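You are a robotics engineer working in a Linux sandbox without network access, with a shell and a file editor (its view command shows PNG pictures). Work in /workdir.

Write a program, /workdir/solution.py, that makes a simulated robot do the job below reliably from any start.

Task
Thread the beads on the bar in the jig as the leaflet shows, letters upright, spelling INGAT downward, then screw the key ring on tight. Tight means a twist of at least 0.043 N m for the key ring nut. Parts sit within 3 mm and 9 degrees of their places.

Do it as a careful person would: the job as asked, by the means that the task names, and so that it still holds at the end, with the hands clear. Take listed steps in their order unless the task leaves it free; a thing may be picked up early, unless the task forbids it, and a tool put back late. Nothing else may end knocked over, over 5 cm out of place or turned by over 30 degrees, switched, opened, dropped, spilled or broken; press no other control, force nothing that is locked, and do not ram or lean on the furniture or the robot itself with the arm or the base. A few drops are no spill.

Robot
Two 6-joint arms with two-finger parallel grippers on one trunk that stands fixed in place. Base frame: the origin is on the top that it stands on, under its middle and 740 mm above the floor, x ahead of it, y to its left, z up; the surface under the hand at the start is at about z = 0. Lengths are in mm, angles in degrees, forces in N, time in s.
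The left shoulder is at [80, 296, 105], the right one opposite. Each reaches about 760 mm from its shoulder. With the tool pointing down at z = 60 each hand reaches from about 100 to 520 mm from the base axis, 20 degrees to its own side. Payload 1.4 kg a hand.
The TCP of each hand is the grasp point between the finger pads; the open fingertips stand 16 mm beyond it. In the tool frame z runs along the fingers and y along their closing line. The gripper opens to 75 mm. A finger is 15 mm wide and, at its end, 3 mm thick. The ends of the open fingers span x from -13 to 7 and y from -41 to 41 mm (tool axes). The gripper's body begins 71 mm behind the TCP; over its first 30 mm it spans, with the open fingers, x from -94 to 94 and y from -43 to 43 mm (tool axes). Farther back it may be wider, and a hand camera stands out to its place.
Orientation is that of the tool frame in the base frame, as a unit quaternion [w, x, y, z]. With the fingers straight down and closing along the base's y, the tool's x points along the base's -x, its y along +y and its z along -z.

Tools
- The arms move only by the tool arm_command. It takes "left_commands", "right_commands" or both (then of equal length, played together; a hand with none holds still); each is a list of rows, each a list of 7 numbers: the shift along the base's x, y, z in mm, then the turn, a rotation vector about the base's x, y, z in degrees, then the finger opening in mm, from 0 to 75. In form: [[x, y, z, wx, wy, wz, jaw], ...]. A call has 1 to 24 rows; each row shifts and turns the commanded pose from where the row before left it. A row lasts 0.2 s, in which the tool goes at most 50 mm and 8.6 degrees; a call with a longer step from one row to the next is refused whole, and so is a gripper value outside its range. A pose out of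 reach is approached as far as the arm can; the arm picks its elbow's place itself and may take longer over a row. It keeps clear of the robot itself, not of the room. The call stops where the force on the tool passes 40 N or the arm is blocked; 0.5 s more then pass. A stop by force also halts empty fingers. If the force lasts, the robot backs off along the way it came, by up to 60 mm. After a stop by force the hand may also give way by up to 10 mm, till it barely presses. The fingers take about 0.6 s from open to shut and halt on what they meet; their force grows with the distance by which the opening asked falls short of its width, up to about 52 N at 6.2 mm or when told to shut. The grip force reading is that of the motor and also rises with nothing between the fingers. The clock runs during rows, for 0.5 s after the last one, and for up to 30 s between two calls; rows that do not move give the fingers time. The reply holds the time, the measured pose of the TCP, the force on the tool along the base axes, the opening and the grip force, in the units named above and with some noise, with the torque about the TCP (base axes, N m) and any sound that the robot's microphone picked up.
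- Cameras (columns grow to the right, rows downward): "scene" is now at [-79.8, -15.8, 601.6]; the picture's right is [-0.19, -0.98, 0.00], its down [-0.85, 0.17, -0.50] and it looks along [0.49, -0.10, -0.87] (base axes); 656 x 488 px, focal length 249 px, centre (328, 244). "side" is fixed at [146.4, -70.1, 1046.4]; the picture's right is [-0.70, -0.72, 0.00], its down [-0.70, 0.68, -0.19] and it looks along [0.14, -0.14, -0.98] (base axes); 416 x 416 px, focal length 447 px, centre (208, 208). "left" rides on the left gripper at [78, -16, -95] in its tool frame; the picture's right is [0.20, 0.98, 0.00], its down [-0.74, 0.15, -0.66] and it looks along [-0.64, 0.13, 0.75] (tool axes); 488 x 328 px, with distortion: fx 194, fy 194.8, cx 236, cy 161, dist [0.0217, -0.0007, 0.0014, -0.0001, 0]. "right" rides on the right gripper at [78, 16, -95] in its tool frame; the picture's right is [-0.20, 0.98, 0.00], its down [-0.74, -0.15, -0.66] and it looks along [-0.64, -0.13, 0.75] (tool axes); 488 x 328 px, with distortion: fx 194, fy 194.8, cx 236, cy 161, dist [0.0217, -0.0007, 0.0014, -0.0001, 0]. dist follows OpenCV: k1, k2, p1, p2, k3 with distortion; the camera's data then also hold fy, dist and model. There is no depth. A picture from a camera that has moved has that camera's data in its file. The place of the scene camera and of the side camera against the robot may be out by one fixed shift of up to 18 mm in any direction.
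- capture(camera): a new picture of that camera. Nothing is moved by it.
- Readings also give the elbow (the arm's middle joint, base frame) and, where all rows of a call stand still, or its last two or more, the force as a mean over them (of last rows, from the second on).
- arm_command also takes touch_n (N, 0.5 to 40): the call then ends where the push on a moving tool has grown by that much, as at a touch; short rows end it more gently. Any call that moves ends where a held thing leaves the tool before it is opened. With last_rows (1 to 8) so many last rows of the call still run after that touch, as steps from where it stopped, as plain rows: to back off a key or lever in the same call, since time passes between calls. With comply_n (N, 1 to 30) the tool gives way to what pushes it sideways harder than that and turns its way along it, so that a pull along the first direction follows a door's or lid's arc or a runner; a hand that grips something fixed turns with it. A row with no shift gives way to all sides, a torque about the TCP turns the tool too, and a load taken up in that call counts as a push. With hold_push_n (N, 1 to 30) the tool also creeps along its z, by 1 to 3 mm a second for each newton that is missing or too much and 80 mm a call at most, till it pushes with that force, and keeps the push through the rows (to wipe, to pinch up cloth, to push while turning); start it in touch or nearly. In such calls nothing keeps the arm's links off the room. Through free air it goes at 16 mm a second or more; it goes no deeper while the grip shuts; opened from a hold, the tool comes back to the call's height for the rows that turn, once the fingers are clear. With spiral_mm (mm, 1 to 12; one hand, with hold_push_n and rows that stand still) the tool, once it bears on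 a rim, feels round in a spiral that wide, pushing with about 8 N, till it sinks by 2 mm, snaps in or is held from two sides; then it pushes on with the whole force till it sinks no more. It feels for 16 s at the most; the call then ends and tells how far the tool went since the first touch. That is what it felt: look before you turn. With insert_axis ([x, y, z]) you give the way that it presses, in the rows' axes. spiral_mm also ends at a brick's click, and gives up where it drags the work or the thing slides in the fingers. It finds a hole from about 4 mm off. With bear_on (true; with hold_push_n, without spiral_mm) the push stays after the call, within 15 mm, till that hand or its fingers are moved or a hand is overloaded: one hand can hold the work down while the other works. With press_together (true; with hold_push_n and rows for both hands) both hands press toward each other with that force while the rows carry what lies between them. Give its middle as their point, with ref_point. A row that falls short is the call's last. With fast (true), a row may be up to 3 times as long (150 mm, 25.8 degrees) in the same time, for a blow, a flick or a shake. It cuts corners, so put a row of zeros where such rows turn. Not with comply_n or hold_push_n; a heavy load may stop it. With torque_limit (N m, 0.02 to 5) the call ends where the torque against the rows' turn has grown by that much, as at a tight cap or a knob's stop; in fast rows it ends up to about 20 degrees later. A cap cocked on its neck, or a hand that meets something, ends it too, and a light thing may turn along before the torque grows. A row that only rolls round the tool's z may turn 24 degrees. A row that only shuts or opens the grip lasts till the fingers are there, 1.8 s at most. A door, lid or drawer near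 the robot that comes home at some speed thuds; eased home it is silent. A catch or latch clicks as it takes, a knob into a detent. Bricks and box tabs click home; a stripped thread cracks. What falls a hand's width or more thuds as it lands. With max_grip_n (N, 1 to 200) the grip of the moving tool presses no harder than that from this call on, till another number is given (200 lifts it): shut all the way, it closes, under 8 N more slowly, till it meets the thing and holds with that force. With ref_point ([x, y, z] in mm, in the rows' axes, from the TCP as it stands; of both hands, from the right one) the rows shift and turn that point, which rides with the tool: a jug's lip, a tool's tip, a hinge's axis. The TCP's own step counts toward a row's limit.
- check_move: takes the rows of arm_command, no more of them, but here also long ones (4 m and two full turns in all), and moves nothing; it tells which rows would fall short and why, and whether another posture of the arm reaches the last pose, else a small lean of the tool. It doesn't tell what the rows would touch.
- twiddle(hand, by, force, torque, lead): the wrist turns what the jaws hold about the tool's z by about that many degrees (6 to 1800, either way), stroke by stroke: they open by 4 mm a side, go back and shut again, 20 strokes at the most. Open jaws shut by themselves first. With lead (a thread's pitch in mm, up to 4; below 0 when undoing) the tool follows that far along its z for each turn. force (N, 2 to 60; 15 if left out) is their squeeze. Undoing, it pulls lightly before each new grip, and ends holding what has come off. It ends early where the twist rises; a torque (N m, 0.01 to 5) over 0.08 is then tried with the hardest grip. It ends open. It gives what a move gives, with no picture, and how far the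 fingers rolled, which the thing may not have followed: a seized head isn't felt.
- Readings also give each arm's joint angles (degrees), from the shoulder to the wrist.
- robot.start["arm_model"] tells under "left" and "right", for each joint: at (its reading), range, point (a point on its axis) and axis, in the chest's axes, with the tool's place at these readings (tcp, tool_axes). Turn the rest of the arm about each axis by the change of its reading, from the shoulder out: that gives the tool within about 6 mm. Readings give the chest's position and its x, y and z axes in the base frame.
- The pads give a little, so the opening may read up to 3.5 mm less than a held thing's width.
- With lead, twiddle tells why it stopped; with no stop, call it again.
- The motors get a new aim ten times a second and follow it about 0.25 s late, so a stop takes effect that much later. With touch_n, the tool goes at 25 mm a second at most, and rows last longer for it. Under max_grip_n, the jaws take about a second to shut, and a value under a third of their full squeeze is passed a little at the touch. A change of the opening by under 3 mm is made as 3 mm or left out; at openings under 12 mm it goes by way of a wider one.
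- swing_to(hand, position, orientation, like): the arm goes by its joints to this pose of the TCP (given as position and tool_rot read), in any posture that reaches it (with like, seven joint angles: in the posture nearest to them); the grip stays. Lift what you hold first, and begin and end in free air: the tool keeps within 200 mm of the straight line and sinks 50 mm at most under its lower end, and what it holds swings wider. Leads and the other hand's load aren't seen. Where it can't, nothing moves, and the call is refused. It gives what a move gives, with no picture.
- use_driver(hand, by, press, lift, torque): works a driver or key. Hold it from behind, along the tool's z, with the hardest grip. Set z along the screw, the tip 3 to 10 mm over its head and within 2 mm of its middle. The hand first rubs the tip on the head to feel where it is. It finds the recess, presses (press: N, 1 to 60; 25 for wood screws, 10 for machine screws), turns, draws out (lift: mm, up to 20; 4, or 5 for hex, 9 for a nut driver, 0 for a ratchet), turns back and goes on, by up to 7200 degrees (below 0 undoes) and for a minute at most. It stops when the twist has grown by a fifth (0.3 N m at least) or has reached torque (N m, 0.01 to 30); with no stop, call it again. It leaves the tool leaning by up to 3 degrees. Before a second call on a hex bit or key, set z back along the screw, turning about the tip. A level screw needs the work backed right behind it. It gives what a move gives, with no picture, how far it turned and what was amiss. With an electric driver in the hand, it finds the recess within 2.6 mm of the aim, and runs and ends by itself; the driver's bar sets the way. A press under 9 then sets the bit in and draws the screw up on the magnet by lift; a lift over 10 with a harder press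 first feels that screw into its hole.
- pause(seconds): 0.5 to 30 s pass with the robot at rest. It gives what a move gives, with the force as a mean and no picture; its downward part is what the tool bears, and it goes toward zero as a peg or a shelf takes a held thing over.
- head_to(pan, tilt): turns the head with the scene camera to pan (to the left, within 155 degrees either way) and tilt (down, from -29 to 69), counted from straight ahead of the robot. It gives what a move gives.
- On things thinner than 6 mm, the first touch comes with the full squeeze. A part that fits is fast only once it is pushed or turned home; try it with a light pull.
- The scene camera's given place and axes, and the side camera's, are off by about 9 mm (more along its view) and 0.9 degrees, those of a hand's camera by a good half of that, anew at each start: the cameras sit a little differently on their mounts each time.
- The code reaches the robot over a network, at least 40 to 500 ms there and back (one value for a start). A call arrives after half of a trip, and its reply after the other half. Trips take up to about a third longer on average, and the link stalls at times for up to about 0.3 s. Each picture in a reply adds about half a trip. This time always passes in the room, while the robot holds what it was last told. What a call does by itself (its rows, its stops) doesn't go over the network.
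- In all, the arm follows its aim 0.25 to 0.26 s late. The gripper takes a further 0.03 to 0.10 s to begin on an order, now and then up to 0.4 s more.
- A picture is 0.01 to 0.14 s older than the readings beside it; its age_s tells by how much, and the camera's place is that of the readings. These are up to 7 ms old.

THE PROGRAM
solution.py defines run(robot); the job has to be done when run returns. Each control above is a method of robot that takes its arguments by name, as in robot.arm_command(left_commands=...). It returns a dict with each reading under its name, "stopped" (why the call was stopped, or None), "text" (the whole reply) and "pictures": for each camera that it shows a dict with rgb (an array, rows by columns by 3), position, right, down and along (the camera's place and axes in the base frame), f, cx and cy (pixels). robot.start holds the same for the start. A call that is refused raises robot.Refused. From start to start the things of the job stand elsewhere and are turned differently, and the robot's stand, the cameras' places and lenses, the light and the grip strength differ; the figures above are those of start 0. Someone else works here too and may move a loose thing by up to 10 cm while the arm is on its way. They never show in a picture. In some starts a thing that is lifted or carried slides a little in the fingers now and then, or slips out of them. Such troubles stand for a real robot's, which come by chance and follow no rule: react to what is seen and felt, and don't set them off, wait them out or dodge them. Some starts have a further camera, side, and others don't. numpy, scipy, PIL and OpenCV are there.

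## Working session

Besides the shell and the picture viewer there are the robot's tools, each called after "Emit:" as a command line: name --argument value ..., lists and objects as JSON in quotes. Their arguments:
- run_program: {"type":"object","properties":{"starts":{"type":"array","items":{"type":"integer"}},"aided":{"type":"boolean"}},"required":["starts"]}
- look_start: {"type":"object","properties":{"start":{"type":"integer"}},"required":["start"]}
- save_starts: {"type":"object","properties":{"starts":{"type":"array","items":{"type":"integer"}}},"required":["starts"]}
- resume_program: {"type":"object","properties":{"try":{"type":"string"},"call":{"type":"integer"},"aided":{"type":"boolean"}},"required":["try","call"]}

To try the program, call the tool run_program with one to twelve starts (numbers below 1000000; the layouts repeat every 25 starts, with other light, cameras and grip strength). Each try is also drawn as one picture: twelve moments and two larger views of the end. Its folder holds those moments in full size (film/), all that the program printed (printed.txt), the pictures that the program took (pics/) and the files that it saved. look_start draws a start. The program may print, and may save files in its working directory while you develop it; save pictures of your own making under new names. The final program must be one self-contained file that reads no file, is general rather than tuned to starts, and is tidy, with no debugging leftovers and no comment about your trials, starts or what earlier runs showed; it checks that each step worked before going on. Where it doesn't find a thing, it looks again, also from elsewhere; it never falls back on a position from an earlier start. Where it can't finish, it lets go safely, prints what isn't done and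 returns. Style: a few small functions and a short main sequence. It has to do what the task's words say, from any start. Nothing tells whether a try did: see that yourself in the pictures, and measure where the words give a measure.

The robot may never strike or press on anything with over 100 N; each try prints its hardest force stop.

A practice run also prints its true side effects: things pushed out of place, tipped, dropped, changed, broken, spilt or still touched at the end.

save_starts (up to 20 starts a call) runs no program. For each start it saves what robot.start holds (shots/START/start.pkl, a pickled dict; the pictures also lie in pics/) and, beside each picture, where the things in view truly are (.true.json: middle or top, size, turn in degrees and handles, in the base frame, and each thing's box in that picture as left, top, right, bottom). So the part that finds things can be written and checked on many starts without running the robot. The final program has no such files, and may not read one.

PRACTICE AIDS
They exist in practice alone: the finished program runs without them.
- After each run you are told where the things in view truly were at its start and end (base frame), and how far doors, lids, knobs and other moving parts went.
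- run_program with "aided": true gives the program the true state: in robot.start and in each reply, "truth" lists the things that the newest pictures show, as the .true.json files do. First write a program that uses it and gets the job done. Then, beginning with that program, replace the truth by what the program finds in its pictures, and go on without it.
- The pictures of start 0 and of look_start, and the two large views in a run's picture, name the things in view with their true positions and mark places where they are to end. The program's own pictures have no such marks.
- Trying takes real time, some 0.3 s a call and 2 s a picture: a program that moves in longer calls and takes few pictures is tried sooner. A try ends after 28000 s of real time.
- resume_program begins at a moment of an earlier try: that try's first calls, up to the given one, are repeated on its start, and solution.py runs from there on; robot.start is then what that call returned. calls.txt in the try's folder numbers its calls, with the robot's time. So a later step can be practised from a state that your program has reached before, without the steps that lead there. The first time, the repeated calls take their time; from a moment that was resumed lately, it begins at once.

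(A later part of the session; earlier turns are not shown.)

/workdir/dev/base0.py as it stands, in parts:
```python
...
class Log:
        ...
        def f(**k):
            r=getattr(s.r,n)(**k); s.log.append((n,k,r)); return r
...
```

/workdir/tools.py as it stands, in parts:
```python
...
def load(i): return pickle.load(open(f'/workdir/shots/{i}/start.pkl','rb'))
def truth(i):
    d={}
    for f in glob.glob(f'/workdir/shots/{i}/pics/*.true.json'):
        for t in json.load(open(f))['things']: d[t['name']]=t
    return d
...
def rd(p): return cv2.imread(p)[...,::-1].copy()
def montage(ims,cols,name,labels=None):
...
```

View /workdir/tmp/a.png

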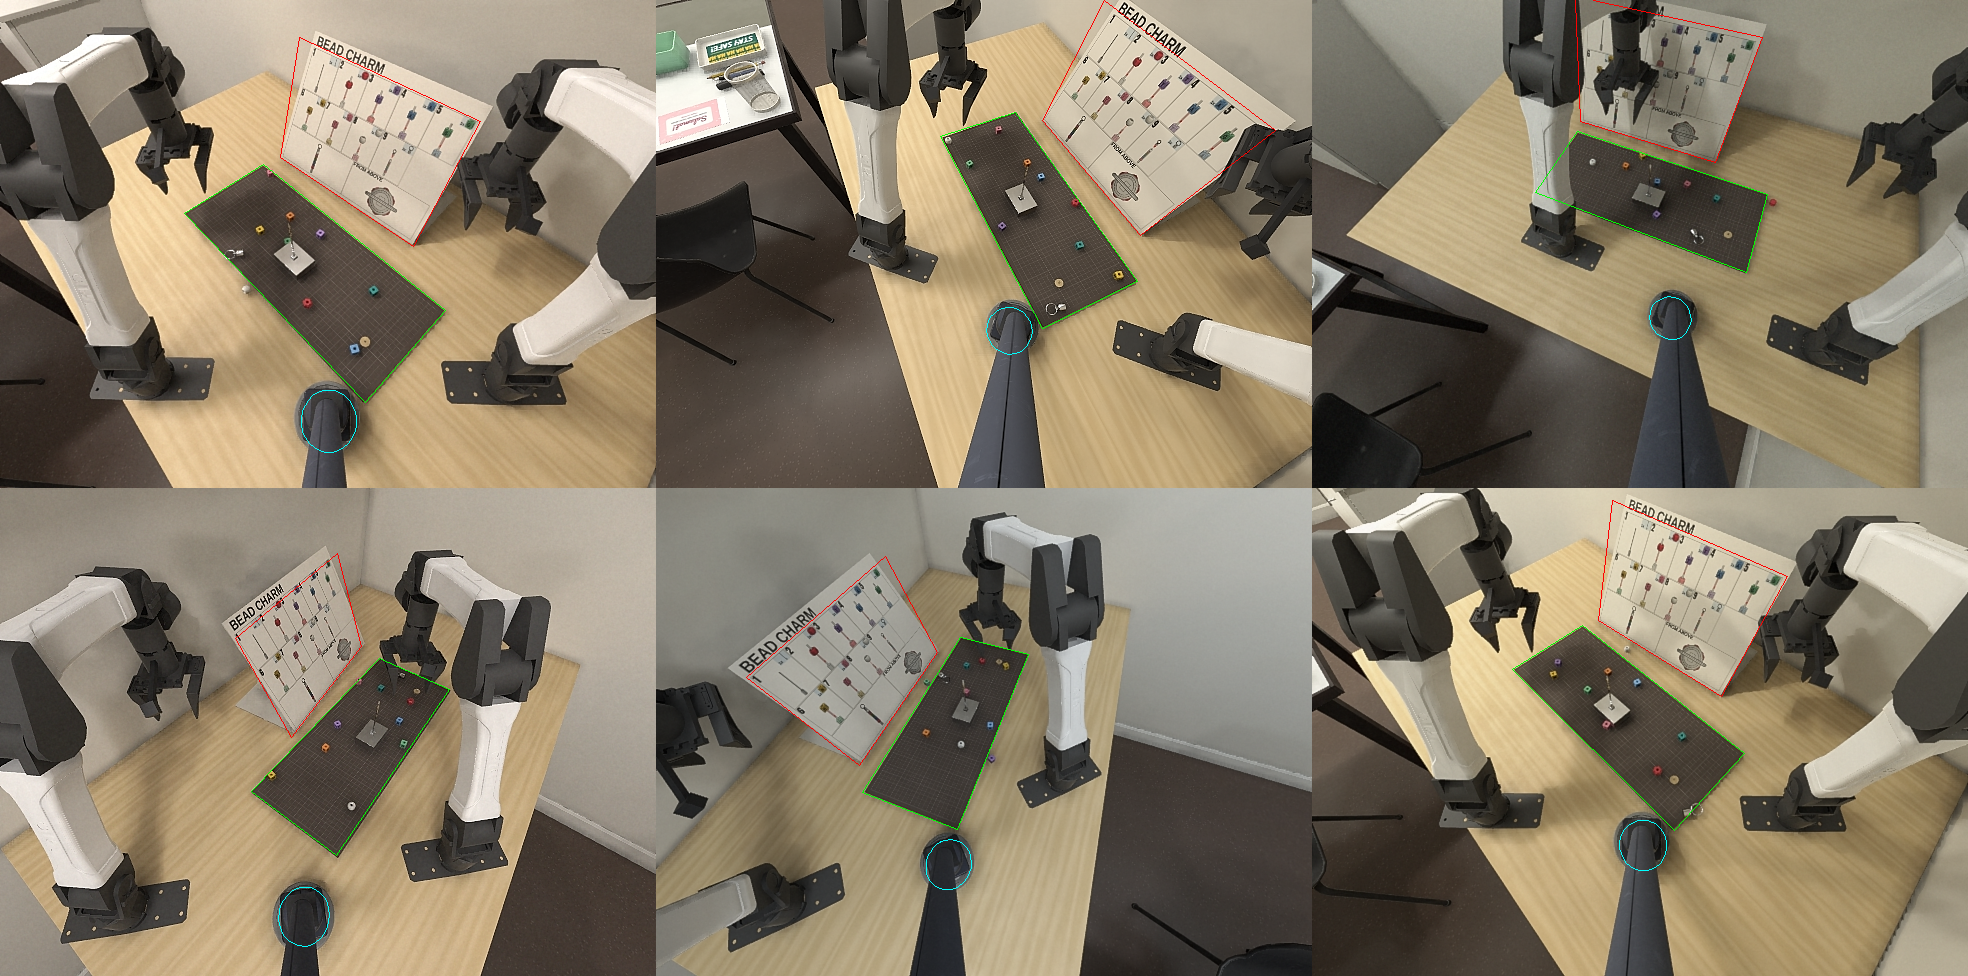

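```bash
cd /workdir && ls -la . src dev runs && cat src/00_head.py src/20_view.py && cat tools.py mk.sh dev/base0.py
```

```text
.:
total 104
drwxr-xr-x  9 agent agent  4096 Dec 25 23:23 .
drwxr-xr-x 22 root  root   4096 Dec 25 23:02 ..
drwxr-xr-x  2 agent agent  4096 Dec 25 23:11 dev
-rw-r--r--  1 agent agent  2148 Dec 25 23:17 f1.py
-rw-r--r--  1 agent agent  1686 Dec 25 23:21 f2.py
-rw-r--r--  1 agent agent  1068 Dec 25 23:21 f3.py
-rw-r--r--  1 agent agent  2040 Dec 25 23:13 g1.py
-rw-r--r--  1 agent agent  3091 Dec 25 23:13 g2.py
-rw-r--r--  1 agent agent  2025 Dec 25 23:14 g3.py
-rw-r--r--  1 agent agent  3896 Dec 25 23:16 g4.py
-rw-r--r--  1 agent agent  3225 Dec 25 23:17 g5.py
-rw-r--r--  1 agent agent  1530 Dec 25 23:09 k1.py
-rw-r--r--  1 agent agent 13065 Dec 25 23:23 lib.py
-rwxr-xr-x  1 agent agent   122 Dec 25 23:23 mk.sh
drwxr-xr-x  2 agent agent  4096 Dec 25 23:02 pics
drwxr-xr-x  7 agent agent  4096 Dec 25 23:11 runs
drwxr-xr-x 28 agent agent  4096 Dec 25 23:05 shots
-rw-r--r--  1 agent agent  3272 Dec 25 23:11 solution.py
drwxr-xr-x  2 agent agent  4096 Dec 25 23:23 src
drwxr-xr-x  3 agent agent  4096 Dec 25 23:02 start0
-rw-r--r--  1 agent agent  1263 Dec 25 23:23 t1.py
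drwxr-xr-x  2 agent agent  4096 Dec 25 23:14 tmp
-rw-r--r--  1 agent agent   901 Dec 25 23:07 tools.py

dev:
total 16
drwxr-xr-x 2 agent agent 4096 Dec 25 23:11 .
drwxr-xr-x 9 agent agent 4096 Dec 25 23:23 ..
-rw-r--r-- 1 agent agent 2197 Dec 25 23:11 base0.py
-rw-r--r-- 1 agent agent 1075 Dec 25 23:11 e2.py

runs:
total 28
drwxr-xr-x 7 agent agent 4096 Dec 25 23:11 .
drwxr-xr-x 9 agent agent 4096 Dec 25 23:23 ..
drwxr-xr-x 3 agent agent 4096 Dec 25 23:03 002_start1
drwxr-xr-x 4 agent agent 4096 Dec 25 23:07 004_start1
drwxr-xr-x 4 agent agent 4096 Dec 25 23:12 005_start2
drwxr-xr-x 4 agent agent 4096 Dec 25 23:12 005_start7
drwxr-xr-x 4 agent agent 4096 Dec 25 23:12 005_start9

src:
total 24
drwxr-xr-x 2 agent agent  4096 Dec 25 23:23 .
drwxr-xr-x 9 agent agent  4096 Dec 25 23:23 ..
-rw-r--r-- 1 agent agent  2129 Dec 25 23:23 00_head.py
-rw-r--r-- 1 agent agent 10936 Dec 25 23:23 20_view.py
"""Threads the charm's beads on the bar in the jig and screws the key ring on.

The grid on the bead board gives each hand picture its true pose. From such pictures the
arms are calibrated, and all places are kept in the board's frame (mm; z = 0 on the table,
y toward the leaflet). A pose is a 4 x 4 matrix.
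"""
import itertools

import cv2
import numpy as np
from scipy.optimize import least_squares, minimize
from scipy.spatial.transform import Rotation

X, Y, Z = np.eye(3)
BOARD_HALF, BOARD_TOP = np.array([280.0, 115.0]), 8.0
JIG_HALF, JIG_TOP = np.array([35.0, 25.0]), 30.0
BAR, BAR_TOP = np.array([0.0, -20.0]), 142.0
CUSHION = np.array([220.0, -45.0])
LEAFLET_HALF, LEAFLET_DEPTH, LEAFLET_HEIGHT = 210.0, 96.0, 265.0


class Trouble(Exception):
    """A step did not work out."""


# ---------------------------------------------------------------- geometry

def pose(rot=np.eye(3), at=(0, 0, 0)):
    out = np.eye(4)
    out[:3, :3], out[:3, 3] = rot, at
    return out


def turn(vector):
    """The rotation matrix of a rotation vector in degrees."""
    return cv2.Rodrigues(np.radians(np.asarray(vector, float)))[0]


def turn_of(rot):
    return Rotation.from_matrix(rot).as_rotvec(degrees=True)


def shifted(frame, by):
    return pose(frame[:3, :3], frame[:3, 3] + by)


def apply(frame, points):
    return np.asarray(points, float) @ frame[:3, :3].T + frame[:3, 3]


def inv(frame):
    return np.linalg.inv(frame)


def span(low, high, step):
    return np.linspace(low, high, int(np.ceil(abs(high - low) / step)) + 1)


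def lattice(*axes):
    return np.stack(np.meshgrid(*axes, indexing="ij"), -1).reshape(-1, len(axes)).astype(float)


def outline(half, step):
    """Points along a level rectangle's sides, and their outward normals."""
    points, normals = [], []
    for axis, sign in itertools.product((0, 1), (1, -1)):
        normal, along = sign * np.eye(3)[axis], np.eye(3)[1 - axis]
        for s in span(3 - half[1 - axis], half[1 - axis] - 3, step):
            points.append(normal * half[axis] + along * s)
            normals.append(normal)
    return np.array(points), np.array(normals)


# ---------------------------------------------------------------- pictures

class View:
    """A picture without distortion, and the pose of its camera."""

    def __init__(self, picture):
        self.lens = np.array([[picture["f"], 0, picture["cx"]],
                              [0, picture.get("fy", picture["f"]), picture["cy"]], [0, 0, 1.0]])
        rgb = picture["rgb"].astype(np.float32)
        if picture.get("dist") is not None:
            maps = cv2.initUndistortRectifyMap(self.lens, np.array(picture["dist"], float), None,
                                               self.lens, rgb.shape[1::-1], cv2.CV_32F)
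            rgb = cv2.remap(rgb, *maps, cv2.INTER_CUBIC, borderMode=cv2.BORDER_REPLICATE)
        self.rgb = np.clip(rgb, 0, 255)
        self.grey = np.log(self.rgb.mean(2) + 8)
        axes = np.array([picture["right"], picture["down"], picture["along"]]).T
        self.pose = pose(Rotation.from_matrix(axes).as_matrix(), picture["position"])

    def pixels(self, points):
        seen = (np.asarray(points, float) - self.pose[:3, 3]) @ self.pose[:3, :3] @ self.lens.T
        return np.where(seen[..., 2:] > 5, seen[..., :2] / np.maximum(seen[..., 2:], 5), -9e3)

    def rays(self, pixels):
        """Directions in the camera's own axes."""
        pixels = np.asarray(pixels, float)
        return np.concatenate([pixels, np.ones_like(pixels[..., :1])], -1) @ inv(self.lens).T

    def on_level(self, pixels, height):
        way = self.rays(pixels) @ self.pose[:3, :3].T
        return self.pose[:3, 3] + way * (height - self.pose[2, 3]) / np.minimum(way[..., 2:], -1e-3)

    def sample(self, image, points):
        """The values of an image at points in space; NaN outside of the picture."""
        where = self.pixels(points).astype(np.float32)
        flat = np.resize(where.reshape(-1, 2), (-(-where.size // 2000), 1000, 2))
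        values = cv2.remap(image, flat, None, cv2.INTER_LINEAR, borderValue=(np.nan,) * 4)
        return values.reshape(-1, *image.shape[2:])[:where.size // 2].reshape(
            where.shape[:-1] + image.shape[2:])


def board_match(view, frames):
    """How well the edges of board and jig show, for each of some poses of the board."""
    def grey(points):
        return view.sample(view.grey, points @ frames[:, :3, :3].transpose(0, 2, 1)
                           + frames[:, None, :3, 3])

    edge, out = outline(BOARD_HALF, 5)
    around = np.fmax(grey(edge + 4 * out + BOARD_TOP * Z), grey(edge + 4 * out))
    score = np.nansum(np.clip(around - grey(edge - 4 * out + BOARD_TOP * Z), 0, 0.6), 1)
    edge, out = outline(JIG_HALF, 2.5)
    edge = edge + [*BAR, JIG_TOP]
    return score + np.nansum(np.clip(grey(edge - 4 * out) - grey(edge + 4 * out), 0, 0.6), 1)


def find_board(view):
    """The board's pose in the frame of the scene view, and how well it shows there."""
    step = 5.0
    xs, ys = span(-200, 900, step), span(-800, 800, step)
    top = view.sample(view.grey, lattice(xs, ys, [BOARD_TOP]).reshape(len(xs), len(ys), 3))
    middle = np.nanmean(np.nanpercentile(top, [15, 85]))
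    bright = np.nan_to_num(np.clip((top - middle) / 0.3, -1, 1))
    cells = lattice(*[span(-340, 340, step)] * 2, [0])
    best = (-np.inf,)
    for yaw in range(0, 180, 3):
        gap = (np.abs(cells @ turn(Z * yaw))[:, :2] - BOARD_HALF).max(1)
        kernel = 1.0 * ((gap > 0) & (gap < 25)) - 0.4 * (gap < 0)
        match = cv2.filter2D(bright, -1, kernel.reshape(137, 137), borderType=cv2.BORDER_CONSTANT)
        i, j = np.unravel_index(match.argmax(), match.shape)
        best = max(best, (match[i, j], xs[i], ys[j], yaw))
    _, x, y, yaw = best
    yaw += 180 * (turn(Z * yaw)[:2, 1] @ [x, y] < 0)
    found = np.array([x, y, 0, yaw])
    for reach in (12, 6, 3, 1.5):
        tries = found + lattice(*[np.linspace(-reach, reach, 5)] * 3, np.linspace(-1, 1, 5) * reach / 5)
        score = board_match(view, np.array([pose(turn(Z * t[3]), t[:3]) for t in tries]))
        found = tries[np.argsort(score)[-5:]].mean(0)
    return pose(turn(Z * found[3]), found[:3]), score.max()


def find_leaflet(view):
    """The pose of the middle of the leaflet's front edge; the view is in the board's frame."""
    blue = np.log(view.rgb[..., 2] + 8) - np.log(view.rgb[..., 0] + 8)
    up = np.array([0, LEAFLET_DEPTH, LEAFLET_HEIGHT])
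    way = up / np.linalg.norm(up)
    foot = np.outer(span(-200, 200, 8), X)
    side = np.outer(span(0.05, 0.95, 0.03), up)
    edge = np.vstack([foot, foot + up, side + LEAFLET_HALF * X, side - LEAFLET_HALF * X])
    out = np.repeat([-way, way, X, -X], [len(foot), len(foot), len(side), len(side)], 0)

    def match(tries):
        rots = np.array([turn(Z * t[2]).T for t in tries])
        inner, outer = ((edge + s * out) @ rots + (tries * [1, 1, 0])[:, None] for s in (-4, 4))
        paper = view.sample(blue, inner) - view.sample(blue, outer)
        light = view.sample(view.grey, inner) - view.sample(view.grey, outer)
        return np.nansum(np.clip(paper, 0, 0.2) + np.clip(light, 0, 0.15), 1)

    tries = lattice(span(-200, 200, 8), span(125, 260, 5), span(-15, 15, 1.5))
    found = tries[np.concatenate([match(part) for part in np.array_split(tries, 20)]).argmax()]
    tries = found + lattice(span(-8, 8, 2), span(-5, 5, 1), span(-1.5, 1.5, 0.5))
    x, y, yaw = tries[np.argsort(match(tries))[-10:]].mean(0)
    return pose(turn(Z * yaw), (x, y, 0))


def grid_points(view):
    """Points on thin bright lines: their pixels, the lines' normals, strength and ground."""
    smooth = cv2.GaussianBlur(view.grey, (0, 0), 1.1)
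    gx, gy, xx, yy, xy = (cv2.Sobel(smooth, -1, a, b, scale=(a + b) / 8)
                          for a, b in ((1, 0), (0, 1), (2, 0), (0, 2), (1, 1)))
    spread = np.hypot((xx - yy) / 2, xy)
    strength = spread - (xx + yy) / 2
    angle = np.arctan2(-2 * xy, yy - xx) / 2
    normal = np.dstack([np.cos(angle), np.sin(angle)])
    offset = (gx * normal[..., 0] + gy * normal[..., 1]) / np.maximum(strength, 1e-6)
    ground = cv2.medianBlur(view.grey, 5)
    flat = cv2.morphologyEx(ground, cv2.MORPH_GRADIENT, np.ones((7, 7), np.uint8)) < 0.35
    good = flat & (abs(offset) < 0.55) & (strength > 0.005) & (spread > 0.3 * strength)
    good[:3] = good[255:] = good[:, :3] = good[:, -3:] = False
    pixels = np.argwhere(good)[:, ::-1] + offset[good, None] * normal[good]
    return pixels, normal[good], strength[good], ground[good]


class GridFit:
    """Fits a view's pose to the board's 10 mm grid, from one patch outward."""
    ORIGIN = np.array([0.0, 5.0, BOARD_TOP])

    def __init__(self, view):
        pixels, normal, strength, ground = grid_points(view)
        self.start = shifted(view.pose, -self.ORIGIN)
        rays, places = view.rays(pixels), view.on_level(pixels, BOARD_TOP)
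        across = np.c_[normal, -(normal * rays[:, :2]).sum(1)] @ view.pose[:3, :3].T
        slant = np.arctan2(abs(across[:, 1]), abs(across[:, 0])) - np.pi / 4
        depth = (places - view.pose[:3, 3]) @ view.pose[:3, 2]
        good = ((abs(places[:, :2]) < BOARD_HALF + 12).all(1) & (abs(slant) > 0.35)
                & (depth ** 2 < 3 * view.lens[0, 0] * self.start[2, 3]))
        if good.sum() < 200:
            raise Trouble("no grid in view")
        good &= ground < np.percentile(ground[good], 30) + 0.5
        good &= strength >= np.sort(strength[good])[-3000:][0]
        self.rays, self.places = rays[good], (places[good] - self.ORIGIN)[:, :2]
        self.axis = (slant[good] > 0).astype(int)
        self.weight = np.minimum(strength[good] / np.percentile(strength[good], 75), 1) ** 2

    def step(self, camera, weight, scale, lines=None):
        way, index = self.rays @ camera[:3, :3].T, (np.arange(len(self.axis)), self.axis)
        reach = -way * camera[2, 3] / way[:, 2:]
        place = (reach + camera[:3, 3])[index]
        self.miss = (place + 5) % 10 - 5 if lines is None else place - lines
        slope = np.eye(3)[self.axis]
        slope[:, 2] = -way[index] / way[:, 2]
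        jac = np.c_[np.radians(np.cross(reach, slope)), slope]
        weighted = jac.T * weight / (1 + (self.miss / scale) ** 2) ** 2
        self.firmness = weighted @ jac + np.diag([0.03] * 3 + [0.001] * 3)
        change = -np.linalg.solve(self.firmness, weighted @ self.miss)
        return pose(turn(change[:3]) @ camera[:3, :3], camera[:3, 3] + change[3:])

    def grow(self, seed):
        far = np.linalg.norm(self.places - seed, axis=1)
        lines, weight = np.zeros(len(far)), self.weight * (far < 30)
        for axis in (0, 1):
            some = (self.axis == axis) & (far < 30)
            waves = lattice(*[np.linspace(-0.024, 0.024, 17)] * 2) + np.eye(2)[axis] / 10
            phases = waves @ (self.places[some] - seed).T
            sums = np.exp(2j * np.pi * phases) @ self.weight[some]
            count = phases[abs(sums).argmax()] - np.angle(sums[abs(sums).argmax()]) / 2 / np.pi
            lines[some] = 10 * (np.round(count) + np.round(seed[axis] / 10))
            weight[some] *= abs(count - np.round(count)) < 0.2
        camera = self.start
        for scale in (100, 100, 2):
            camera = self.step(camera, weight, scale, lines)
        for radius, scale in itertools.product((35, 45, 60, 80, 110, 150, 220, 600, 600), (1.5, 0.8)):
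            camera = self.step(camera, self.weight * (far < radius), scale)
        hits = np.bincount(self.axis, self.weight * np.cos(self.miss * np.pi / 5), 2)
        return camera, (hits / (np.bincount(self.axis, self.weight, 2) + 10)).min()

    def solve(self):
        """The camera's pose, but for whole cells of the grid."""
        seeds = self.places[::max(1, len(self.places) // 60)]
        near = np.linalg.norm(self.places - seeds[:, None], axis=2) < 30
        rich = np.minimum(near @ (self.weight * self.axis), near @ (self.weight * (1 - self.axis)))
        for _ in range(4):
            seed = seeds[rich.argmax()]
            rich[np.linalg.norm(seeds - seed, axis=1) < 30] = -1
            camera, score = self.grow(seed)
            if score > 0.75:
                cells = np.round((camera - self.start)[:2, 3] / 10)
                return shifted(camera, self.ORIGIN - [*cells * 10, 0])
        raise Trouble("the grid does not fit")


def fix_on_grid(view, cells):
    """Sets the view's true pose, within so many cells of the present one.

    Gives the matrix that weighs an error of this pose (turn in degrees, shift in mm).
    """
    fit = GridFit(view)
    guess, view.pose = view.pose, fit.solve()
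    if cells:
        shifts = lattice(*[span(-cells, cells, 1) * 10] * 2, [0])
        score = board_match(view, np.array([pose(at=-s) for s in shifts]))
        if score.max() - np.sort(score)[-2] < 3:
            view.pose = guess
            raise Trouble("no clear edge of the board in view")
        view.pose = shifted(view.pose, shifts[score.argmax()])
    return np.linalg.cholesky(inv(inv(fit.firmness) + np.diag([0.1] * 3 + [0.3] * 3) ** 2)).T


import pickle, json, numpy as np, cv2, glob
def load(i): return pickle.load(open(f'/workdir/shots/{i}/start.pkl','rb'))
def truth(i):
    d={}
    for f in glob.glob(f'/workdir/shots/{i}/pics/*.true.json'):
        for t in json.load(open(f))['things']: d[t['name']]=t
    return d
def save(name,rgb): cv2.imwrite(f'/workdir/tmp/{name}.png',np.ascontiguousarray(rgb[...,::-1]))
def up(im,k): return cv2.resize(im,None,fx=k,fy=k,interpolation=cv2.INTER_CUBIC)
def rd(p): return cv2.imread(p)[...,::-1].copy()
def montage(ims,cols,name,labels=None):
    h=max(i.shape[0] for i in ims); w=max(i.shape[1] for i in ims)
    rows=(len(ims)+cols-1)//cols
    out=np.zeros((rows*h,cols*w,3),np.uint8)
    for k,i in enumerate(ims):
        y,x=k//cols*h,k%cols*w
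        out[y:y+i.shape[0],x:x+i.shape[1]]=i
        if labels: cv2.putText(out,str(labels[k]),(x+3,y+14),0,0.5,(255,255,0),1)
    save(name,out)
#!/bin/bash
cd /workdir; cat src/*.py > lib.py
if [ -n "$1" ]; then cat lib.py dev/harness.py dev/$1.py > solution.py; fi
import numpy as np, json, time, pickle
from scipy.spatial.transform import Rotation as Rot
np.set_printoptions(precision=2,suppress=True,linewidth=170)
def R_of(q): return Rot.from_quat([q[1],q[2],q[3],q[0]]).as_matrix()
def rot(ax,deg): return Rot.from_rotvec(np.array(ax,float)*np.radians(deg)).as_matrix()
X,Y,Z=np.eye(3)
DOWN=np.diag([-1.,1,-1])
def tool(yaw,tilt=0,side=0): return rot(Z,yaw)@rot(Y,-tilt)@rot(X,side)@DOWN
class Log:
    def __init__(s,robot): s.r=robot; s.start=robot.start; s.Refused=robot.Refused; s.log=[('start',{},robot.start)]
    def __getattr__(s,n):
        def f(**k):
            r=getattr(s.r,n)(**k); s.log.append((n,k,r)); return r
        return f
    def save(s): pickle.dump(s.log,open('log.pkl','wb'))
class H:
    def __init__(s,robot,side):
        s.r=robot;s.side=side;s.last=robot.start;s.jaw=75
        s.p,s.R=s.meas()
    def meas(s): return np.array(s.last[s.side+'_position']),R_of(s.last[s.side+'_tool_rot'])
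    def send(s,rows,**k):
        s.last=s.r.arm_command(**{s.side+'_commands':[[float(x) for x in r] for r in rows]},**k)
        return s.last
    def show(s,tag=''):
        m,Rm=s.meas();L=s.last
        print(tag,'cmd',s.p,'at',m,'err',m-s.p,Rot.from_matrix(Rm@s.R.T).as_rotvec(degrees=True),L['stopped'],'F',L[s.side+'_ft_force'],'T',L[s.side+'_torque'],'q',L[s.side+'_joint angles'],'jaw',L[s.side+'_opening'],L[s.side+'_gripper_force'],[l for l in L['text'].split('\n') if 'hand' in l or 'sound' in l or 'heard' in l])
    def go(s,p=None,R=None,jaw=None,step=25,quiet=False,hold=0,**k):
        R=s.R if R is None else R
        p=s.p if p is None else np.array(p,float)
        if jaw is not None: s.jaw=jaw
        d=p-s.p; w=Rot.from_matrix(R@s.R.T).as_rotvec(degrees=True)
        n=int(max(1,np.ceil(np.linalg.norm(d)/step),np.ceil(np.linalg.norm(w)/8)))
        rows=[[*(d/n),*(w/n),s.jaw]]*n+[[0]*6+[s.jaw]]*hold
        for i in range(0,len(rows),24): s.send(rows[i:i+24],**k)
        s.p=p;s.R=R
        if not quiet: s.show('go')
        return s.last
    def cap(s,c=None):
        s.last=s.r.capture(camera=c or s.side); 
        return s.last
def run(robot):
    r=Log(robot)
    try: main(r)
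    finally: r.save()
```

```bash
cd /workdir && cat f1.py f2.py t1.py dev/e2.py
```

```text
from g1 import *
AX=np.array([[0,0,1],[0,1,0],[0,1,0],[0,1,0],[-1,0,0],[0,0,-1.]])
PT=np.array([[60,-300,64],[80,-300,105],[80,-300,369],[325,-300,429],[325,-300,355],[325,-300,355.]])
Q0=np.array([0,0,90,90,90,0.]);TCP=np.array([281,-300,188.75])
def fk(q):
    R=np.eye(3);t=np.zeros(3);ax=[];pt=[]
    for a,p,x in zip(AX,PT,np.radians(q-Q0)):
        ax.append(R@a);pt.append(R@p+t)
        r=rv(a*x);t=t+R@(p-r@p);R=R@r
    return R@np.diag([-1,1,-1.]),R@TCP+t,np.array(ax),np.array(pt)
def grav(q):
    R,t,ax,pt=fk(q)
    com=[(pt[1]+pt[2])/2,(pt[2]+pt[3])/2,pt[4],pt[4]+R[:,2]*70]; mass=[1.3,1.0,0.7,0.8];first=[1,2,3,5]
    return np.array([sum(m*np.cross(c-pt[j],[0,0,-9.81e-3])@ax[j] for c,m,f in zip(com,mass,first) if f>=j) for j in range(6)])
if __name__=='__main__':
  for run in ['005_start2','005_start7','005_start9']:
    D=[o for o in pickle.load(open(f'tmp/{run}.pkl','rb')) if o[5]>0.8]
    six=lambda q:np.delete(np.array(q),2,-1)
    qs=[six(o[0][-1]) for o in D]; G=[grav(q) for q in qs]
    def slack(Q,b):
        Q=six(Q);x=Q[0].copy()
        for q in Q: x=np.clip(x,q-b,q+b)
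        return x-Q[-1]
    SL=[slack(o[0],0.15)/0.15 for o in D]
    for mode in ['mount','off','off+grav','off+grav+bl','off+grav+bl+base']:
        def res(x):
            out=[]
            for o,q,g,sl in zip(D,qs,G,SL):
                R0,t0=fk(q)[:2]; Rm=R0.T@o[1];tm=R0.T@(o[2]-t0)
                dq=x[6:12]*('off' in mode)+x[12:18]*g*('grav' in mode)+x[18:24]*sl*('bl' in mode)
                R,t=fk(q+dq)[:2]
                Rc=R@rv(np.radians(x[:3]))@Rm;tc=t+R@(tm+x[3:6])
                if 'base' in mode:
                    B=rv(np.radians(x[24:27]));Rc=B@Rc;tc=B@(tc-PT[0])+PT[0]+x[27:30]
                out.append(np.r_[Rot.from_matrix(o[3]@Rc.T).as_rotvec(degrees=True)*3,o[4]-tc])
            return np.r_[np.ravel(out),x*np.r_[[1]*3,[.05]*3,[.1]*6,[.1]*6,[.3]*6,[.3]*3,[.1]*3]]
        s=least_squares(res,np.zeros(30),loss='soft_l1');e=s.fun[:-30].reshape(-1,6)/[3,3,3,1,1,1]
        print(run,mode,'rms',np.sqrt((e[27:]**2).mean(0)))
        if mode.endswith(('bl','base')): print('   ',*s.x.reshape(5,6),sep='\n    ')
from f1 import *
def ik(R,p,by=-300):
    W=p-44*R[:,0]-166.25*R[:,2]-[60,by,105]
    q1=np.arctan2(W[1],W[0]); M=rv([0,0,-q1])@R@np.diag([-1,1,-1.])
    phi=np.arctan2(M[0,2],M[2,2]); a=np.arcsin(M[1,2]); q6=np.arctan2(-M[1,0],M[1,1])
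    r=np.hypot(W[0],W[1])-20+74*np.sin(phi); z=W[2]+74*np.cos(phi)
    L1,L2=264,np.hypot(245,60)
    e=np.arccos((r*r+z*z-L1**2-L2**2)/(2*L1*L2)); q2=np.arctan2(r,z)-np.arctan2(L2*np.sin(e),L1+L2*np.cos(e)); q3=e+np.arctan2(60,245)
    return np.degrees([q1,q2,q3,phi-q2-q3+np.pi,a+np.pi/2,q6])
def R_of(q): return Rot.from_quat([q[1],q[2],q[3],q[0]]).as_matrix()
if __name__=='__main__':
  W=1500;img=np.full((1200,W,3),255,np.uint8)
  for run,col in zip(['005_start2','005_start7','005_start9'],[(255,0,0),(0,160,0),(0,0,255)]):
    L=pickle.load(open(f'runs/{run}/log.pkl','rb'))
    p=np.array(L[0][2]['right_position']);R=R_of(L[0][2]['right_tool_rot'])
    print(ik(R,p),L[0][2]['right_joint angles'])
    E=[];Q=[]
    for n,k,r in L:
        if n!='arm_command': continue
        if 'out of reach' in r['text']: break
        for row in k['right_commands']: p=p+row[:3];R=rv(np.radians(row[3:6]))@R
        q=ik(R_of(r['right_tool_rot']),np.array(r['right_position']))
        E.append(ik(R,p)-q);Q.append(q)
    E=np.array(E);Q=np.array(Q)
    print(E.min(0),E.max(0))
    for j in range(6):
        cv2.line(img,(0,100+200*j),(W,100+200*j),(0,0,0),1)
        cv2.polylines(img,[np.c_[np.arange(len(E))*18+10,100+200*j-E[:,j]*60].astype(np.int32)],False,col,1)
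        if run.endswith('2'): cv2.polylines(img,[np.c_[np.arange(len(E))*18+10,100+200*j-np.clip(Q[:,j]-Q[20,j],-3,3)*30].astype(np.int32)],False,(255,160,160),2)
  save('a',img)
from tools import *
from lib import *
import os,time
np.set_printoptions(precision=1,suppress=True,linewidth=150)
ids=sorted(int(x) for x in os.listdir('shots') if os.path.exists(f'shots/{x}/start.pkl'))
ims=[]
for i in ids:
    s=load(i);T=truth(i);b=T['bead board'];l=T['bead charm leaflet']
    v=View(s['pictures']['scene']);t0=time.time()
    B,sc=find_board(v)
    Bt=pose(turn(Z*b['yaw']),[*b['centre'][:2],0])
    v.pose=inv(B)@v.pose
    t1=time.time();Lf=find_leaflet(v)
    Lt=inv(Bt)@pose(turn(Z*l['yaw']),[*l['centre'][:2],0])@pose(at=[0,-96.5,0])
    print(i,B[:3,3]-Bt[:3,3],turn_of((inv(Bt)@B)[:3,:3])[2].round(1),round(sc),'leaf',Lt[:2,3],Lf[:2,3]-Lt[:2,3],turn_of((inv(Lt)@Lf)[:3,:3])[2].round(1),round(t1-t0,1),round(time.time()-t1,1))
    im=s['pictures']['scene']['rgb'].copy()
    cv2.polylines(im,[v.pixels(apply(Lf,[[-210,0,0],[210,0,0],[210,96,265],[-210,96,265]])).astype(np.int32)],True,(255,0,0))
    cv2.polylines(im,[v.pixels([[-280,-115,8],[280,-115,8],[280,115,8],[-280,115,8]]).astype(np.int32)],True,(0,255,0))
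    a=np.linspace(0,6.3,30)
    cv2.polylines(im,[v.pixels(apply(inv(Bt),np.c_[45*np.cos(a),45*np.sin(a),0*a])).astype(np.int32)],True,(0,255,255))
    ims.append(im)
montage([ims[k] for k in (1,3,11,12,13,15)],3,'a')
def main(robot):
    h=H(robot,'right')
    r=robot.capture(camera='right'); print(r.keys()); print({k:v for k,v in r['pictures']['right'].items() if k!='rgb'})
    def cap(): robot.capture(camera='right')
    h.go([400,-330,120],tool(0))
    h.go([400,-330,80],tool(0))
    for ax in (X,Y,Z):
        for sg in (1,-1,1):
            for k in range(7 if sg==1 else 10):
                h.go(h.p+sg*ax*1.5)
                if k in (0,3,6): cap()
    # postures
    for p,yaw,tilt,side in [([400,-330,60],45,0,0),([400,-330,60],90,0,0),([400,-330,60],-45,0,0),([400,-330,60],-90,0,0),([450,-330,60],0,30,0),([450,-330,60],0,-20,0),
        ([450,-330,60],0,0,30),([450,-330,60],0,0,-30),([520,-330,60],0,20,0),([420,-330,150],0,20,0),([300,-330,185],45,25,0),([354,-205,185],45,25,0),([354,-205,185],0,25,0),([354,-205,200],45,35,0),
        ([230,-90,185],45,25,0),([230,-90,80],45,0,0),([230,-90,40],45,0,0),([160,-60,60],45,0,0),([160,-60,60],100,0,0),([160,-60,60],140,0,0),([160,-60,60],60,20,0),([230,-90,185],45,25,0)]:
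        h.go(p,tool(yaw,tilt,side),hold=1); cap()
```

View /workdir/start0/pics/000_scene.png

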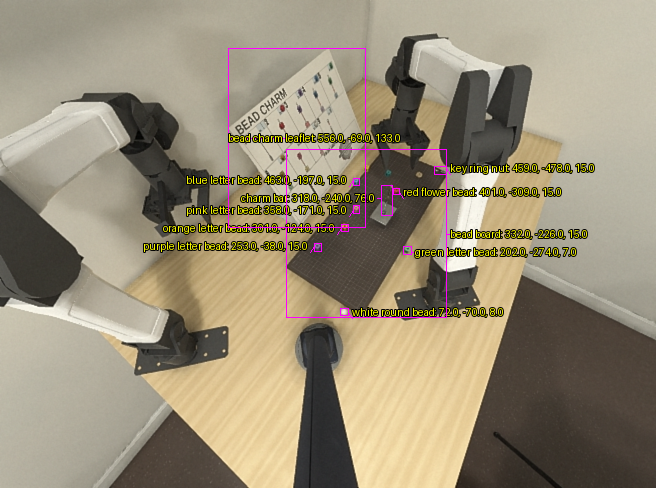

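```bash
cd /workdir && ls runs/004_start1 runs/004_start1/pics runs/004_start1/film; python3 -c "
from tools import *
T=truth(1)
for k,v in T.items(): print(k,{a:b for a,b in v.items() if a not in('name',)})
s=load(1); print(s.keys()); print(s['text'][:3000])
"
```

```text
runs/004_start1:
calls.txt
film
film.png
pics
printed.txt
solution.py

runs/004_start1/film:
00_0s.png
01_5s.png
02_5s.png
03_11s.png
04_17s.png
05_17s.png
06_22s.png
07_22s.png
08_23s.png
09_28s.png
10_28s.png
11_32s.png

runs/004_start1/pics:
000_left.json
000_left.png
000_right.json
000_right.png
000_scene.json
000_scene.png
000_side.json
000_side.png
002_left.json
002_left.png
004_left.json
004_left.png
007_left.json
007_left.png
009_left.json
009_left.png
012_left.json
012_left.png
015_left.json
015_left.png
019_left.json
019_left.png
021_left.json
021_left.png
023_left.json
023_left.png
026_left.json
026_left.png
027_scene.json
027_scene.png
029_left.json
029_left.png
031_left.json
031_left.png
034_left.json
034_left.png
red flower bead {'centre': [195.0, 40.0, 15.0], 'size': [17.0, 17.0, 14.0], 'yaw': 168.0, 'tilt': 0, 'foot_top_z': [8.0, 22.0]}
purple letter bead {'centre': [359.0, 19.0, 15.0], 'size': [14.0, 14.0, 14.0], 'yaw': 51.0, 'tilt': 0, 'foot_top_z': [8.0, 22.0]}
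blue letter bead {'centre': [108.0, -47.0, 15.0], 'size': [14.0, 14.0, 14.0], 'yaw': 106.0, 'tilt': 0, 'foot_top_z': [8.0, 22.0]}
green letter bead {'centre': [336.0, 88.0, 15.0], 'size': [14.0, 14.0, 14.0], 'yaw': 99.0, 'tilt': 0, 'foot_top_z': [8.0, 22.0]}
yellow letter bead {'centre': [367.0, 152.0, 15.0], 'size': [14.0, 14.0, 14.0], 'yaw': -144.0, 'tilt': 0, 'foot_top_z': [8.0, 22.0], 'box': [67, -1, 101, 28]}
pink letter bead {'centre': [547.0, 149.0, 15.0], 'size': [14.0, 14.0, 14.0], 'yaw': -63.0, 'tilt': 0, 'foot_top_z': [8.0, 22.0], 'box': [105, 160, 123, 174]}
white round bead {'centre': [227.0, 163.0, 8.0], 'size': [17.0, 17.0, 14.0], 'yaw': 75.0, 'tilt': 80, 'foot_top_z': [-4.0, 20.0]}
key ring nut {'centre': [306.0, 200.0, 15.0], 'size': [24.0, 14.0, 38.0], 'yaw': -169.0, 'tilt': 90, 'foot_top_z': [8.0, 22.0]}
orange letter bead {'centre': [407.0, 88.0, 15.0], 'size': [14.0, 14.0, 14.0], 'yaw': -138.0, 'tilt': 0, 'foot_top_z': [8.0, 22.0], 'box': [-3, 31, 35, 57]}
teal letter bead {'centre': [223.0, -88.0, 15.0], 'size': [14.0, 14.0, 14.0], 'yaw': -145.0, 'tilt': 0, 'foot_top_z': [8.0, 22.0]}
charm bar {'centre': [290.0, 71.0, 76.0], 'size': [10.0, 10.0, 130.0], 'yaw': -135.0, 'tilt': 0, 'foot_top_z': [11.0, 142.0]}
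bead board {'centre': [304.0, 57.0, 15.0], 'size': [560.0, 230.0, 30.0], 'yaw': -135.0, 'tilt': 0, 'foot_top_z': [0.0, 30.0], 'box': [-22, -12, 269, 176]}
bead charm leaflet {'centre': [552.0, -88.0, 133.0], 'size': [420.0, 193.0, 265.0], 'yaw': -131.0, 'tilt': 0, 'foot_top_z': [0.0, 265.0], 'box': [-23, 112, 108, 336]}
dict_keys(['stopped', 'text', 'clock', 'left_position', 'left_tool_rot', 'left_ft_force', 'left_torque', 'left_opening', 'left_gripper_force', 'left_joint angles', 'left_elbow', 'right_position', 'right_tool_rot', 'right_ft_force', 'right_torque', 'right_opening', 'right_gripper_force', 'right_joint angles', 'right_elbow', 'chest position', 'chest axes', 'head pan, tilt', 'pictures', 'arm_model'])
clock: 0.0
left_position: [397.5, 293.2, 118.8]
left_tool_rot: [-0.004, -0.003, 1.0, -0.007]
left_ft_force: [0.0, 0.8, 0.3]
left_torque: [0.02, 0.01, -0.01]
left_opening: 74.9
left_gripper_force: 0.1
left_joint angles: [0.6, 25.1, 0.0, 75.3, 80.1, 89.2, 0.9]
left_elbow: [192.0, 299.0, 344.1]
right_position: [306.1, -293.8, 126.0]
right_tool_rot: [-0.003, 0.003, 1.0, 0.006]
right_ft_force: [-0.3, -0.5, -0.2]
right_torque: [-0.01, -0.01, 0.04]
right_opening: 74.9
right_gripper_force: 0.1
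right_joint angles: [0.7, 4.2, 0.0, 100.0, 76.1, 89.3, 1.1]
right_elbow: [100.2, -299.0, 368.1]
chest position: [-0.0, 0.0, 105.0]
chest axes: [[1.0, 0.0, 0.0], [0.0, 1.0, 0.0], [0.0, 0.0, 1.0]]
head pan, tilt: [-0.3, 56.5]
```

```bash
cd /workdir && python3 -c "
from tools import *
import glob
fs=sorted(glob.glob('runs/004_start1/pics/0*_left.png'))[1:]
montage([rd(f) for f in fs[:12]],3,'a',[f[-12:] for f in fs])
"; cat runs/004_start1/calls.txt | cut -c1-200 | head -40
```

```text
1 1.3 s arm_command
2 1.5 s capture
3 3.6 s arm_command
4 3.9 s capture
5 5.4 s arm_command
6 5.7 s capture
7 6.8 s arm_command
8 7.0 s capture
9 8.5 s arm_command
10 10.3 s arm_command
11 10.6 s capture
12 12.0 s arm_command
13 12.3 s capture
14 13.8 s arm_command
15 16.8 s arm_command
16 17.0 s capture
17 18.9 s arm_command
18 19.1 s capture
19 20.2 s arm_command
20 20.5 s capture
21 22.0 s arm_command
22 22.2 s capture
23 22.6 s capture
24 24.3 s arm_command
25 24.6 s capture
26 26.7 s arm_command
27 27.0 s capture
28 28.5 s arm_command
29 28.7 s capture
30 29.1 s check_move
31 32.3 s arm_command
```

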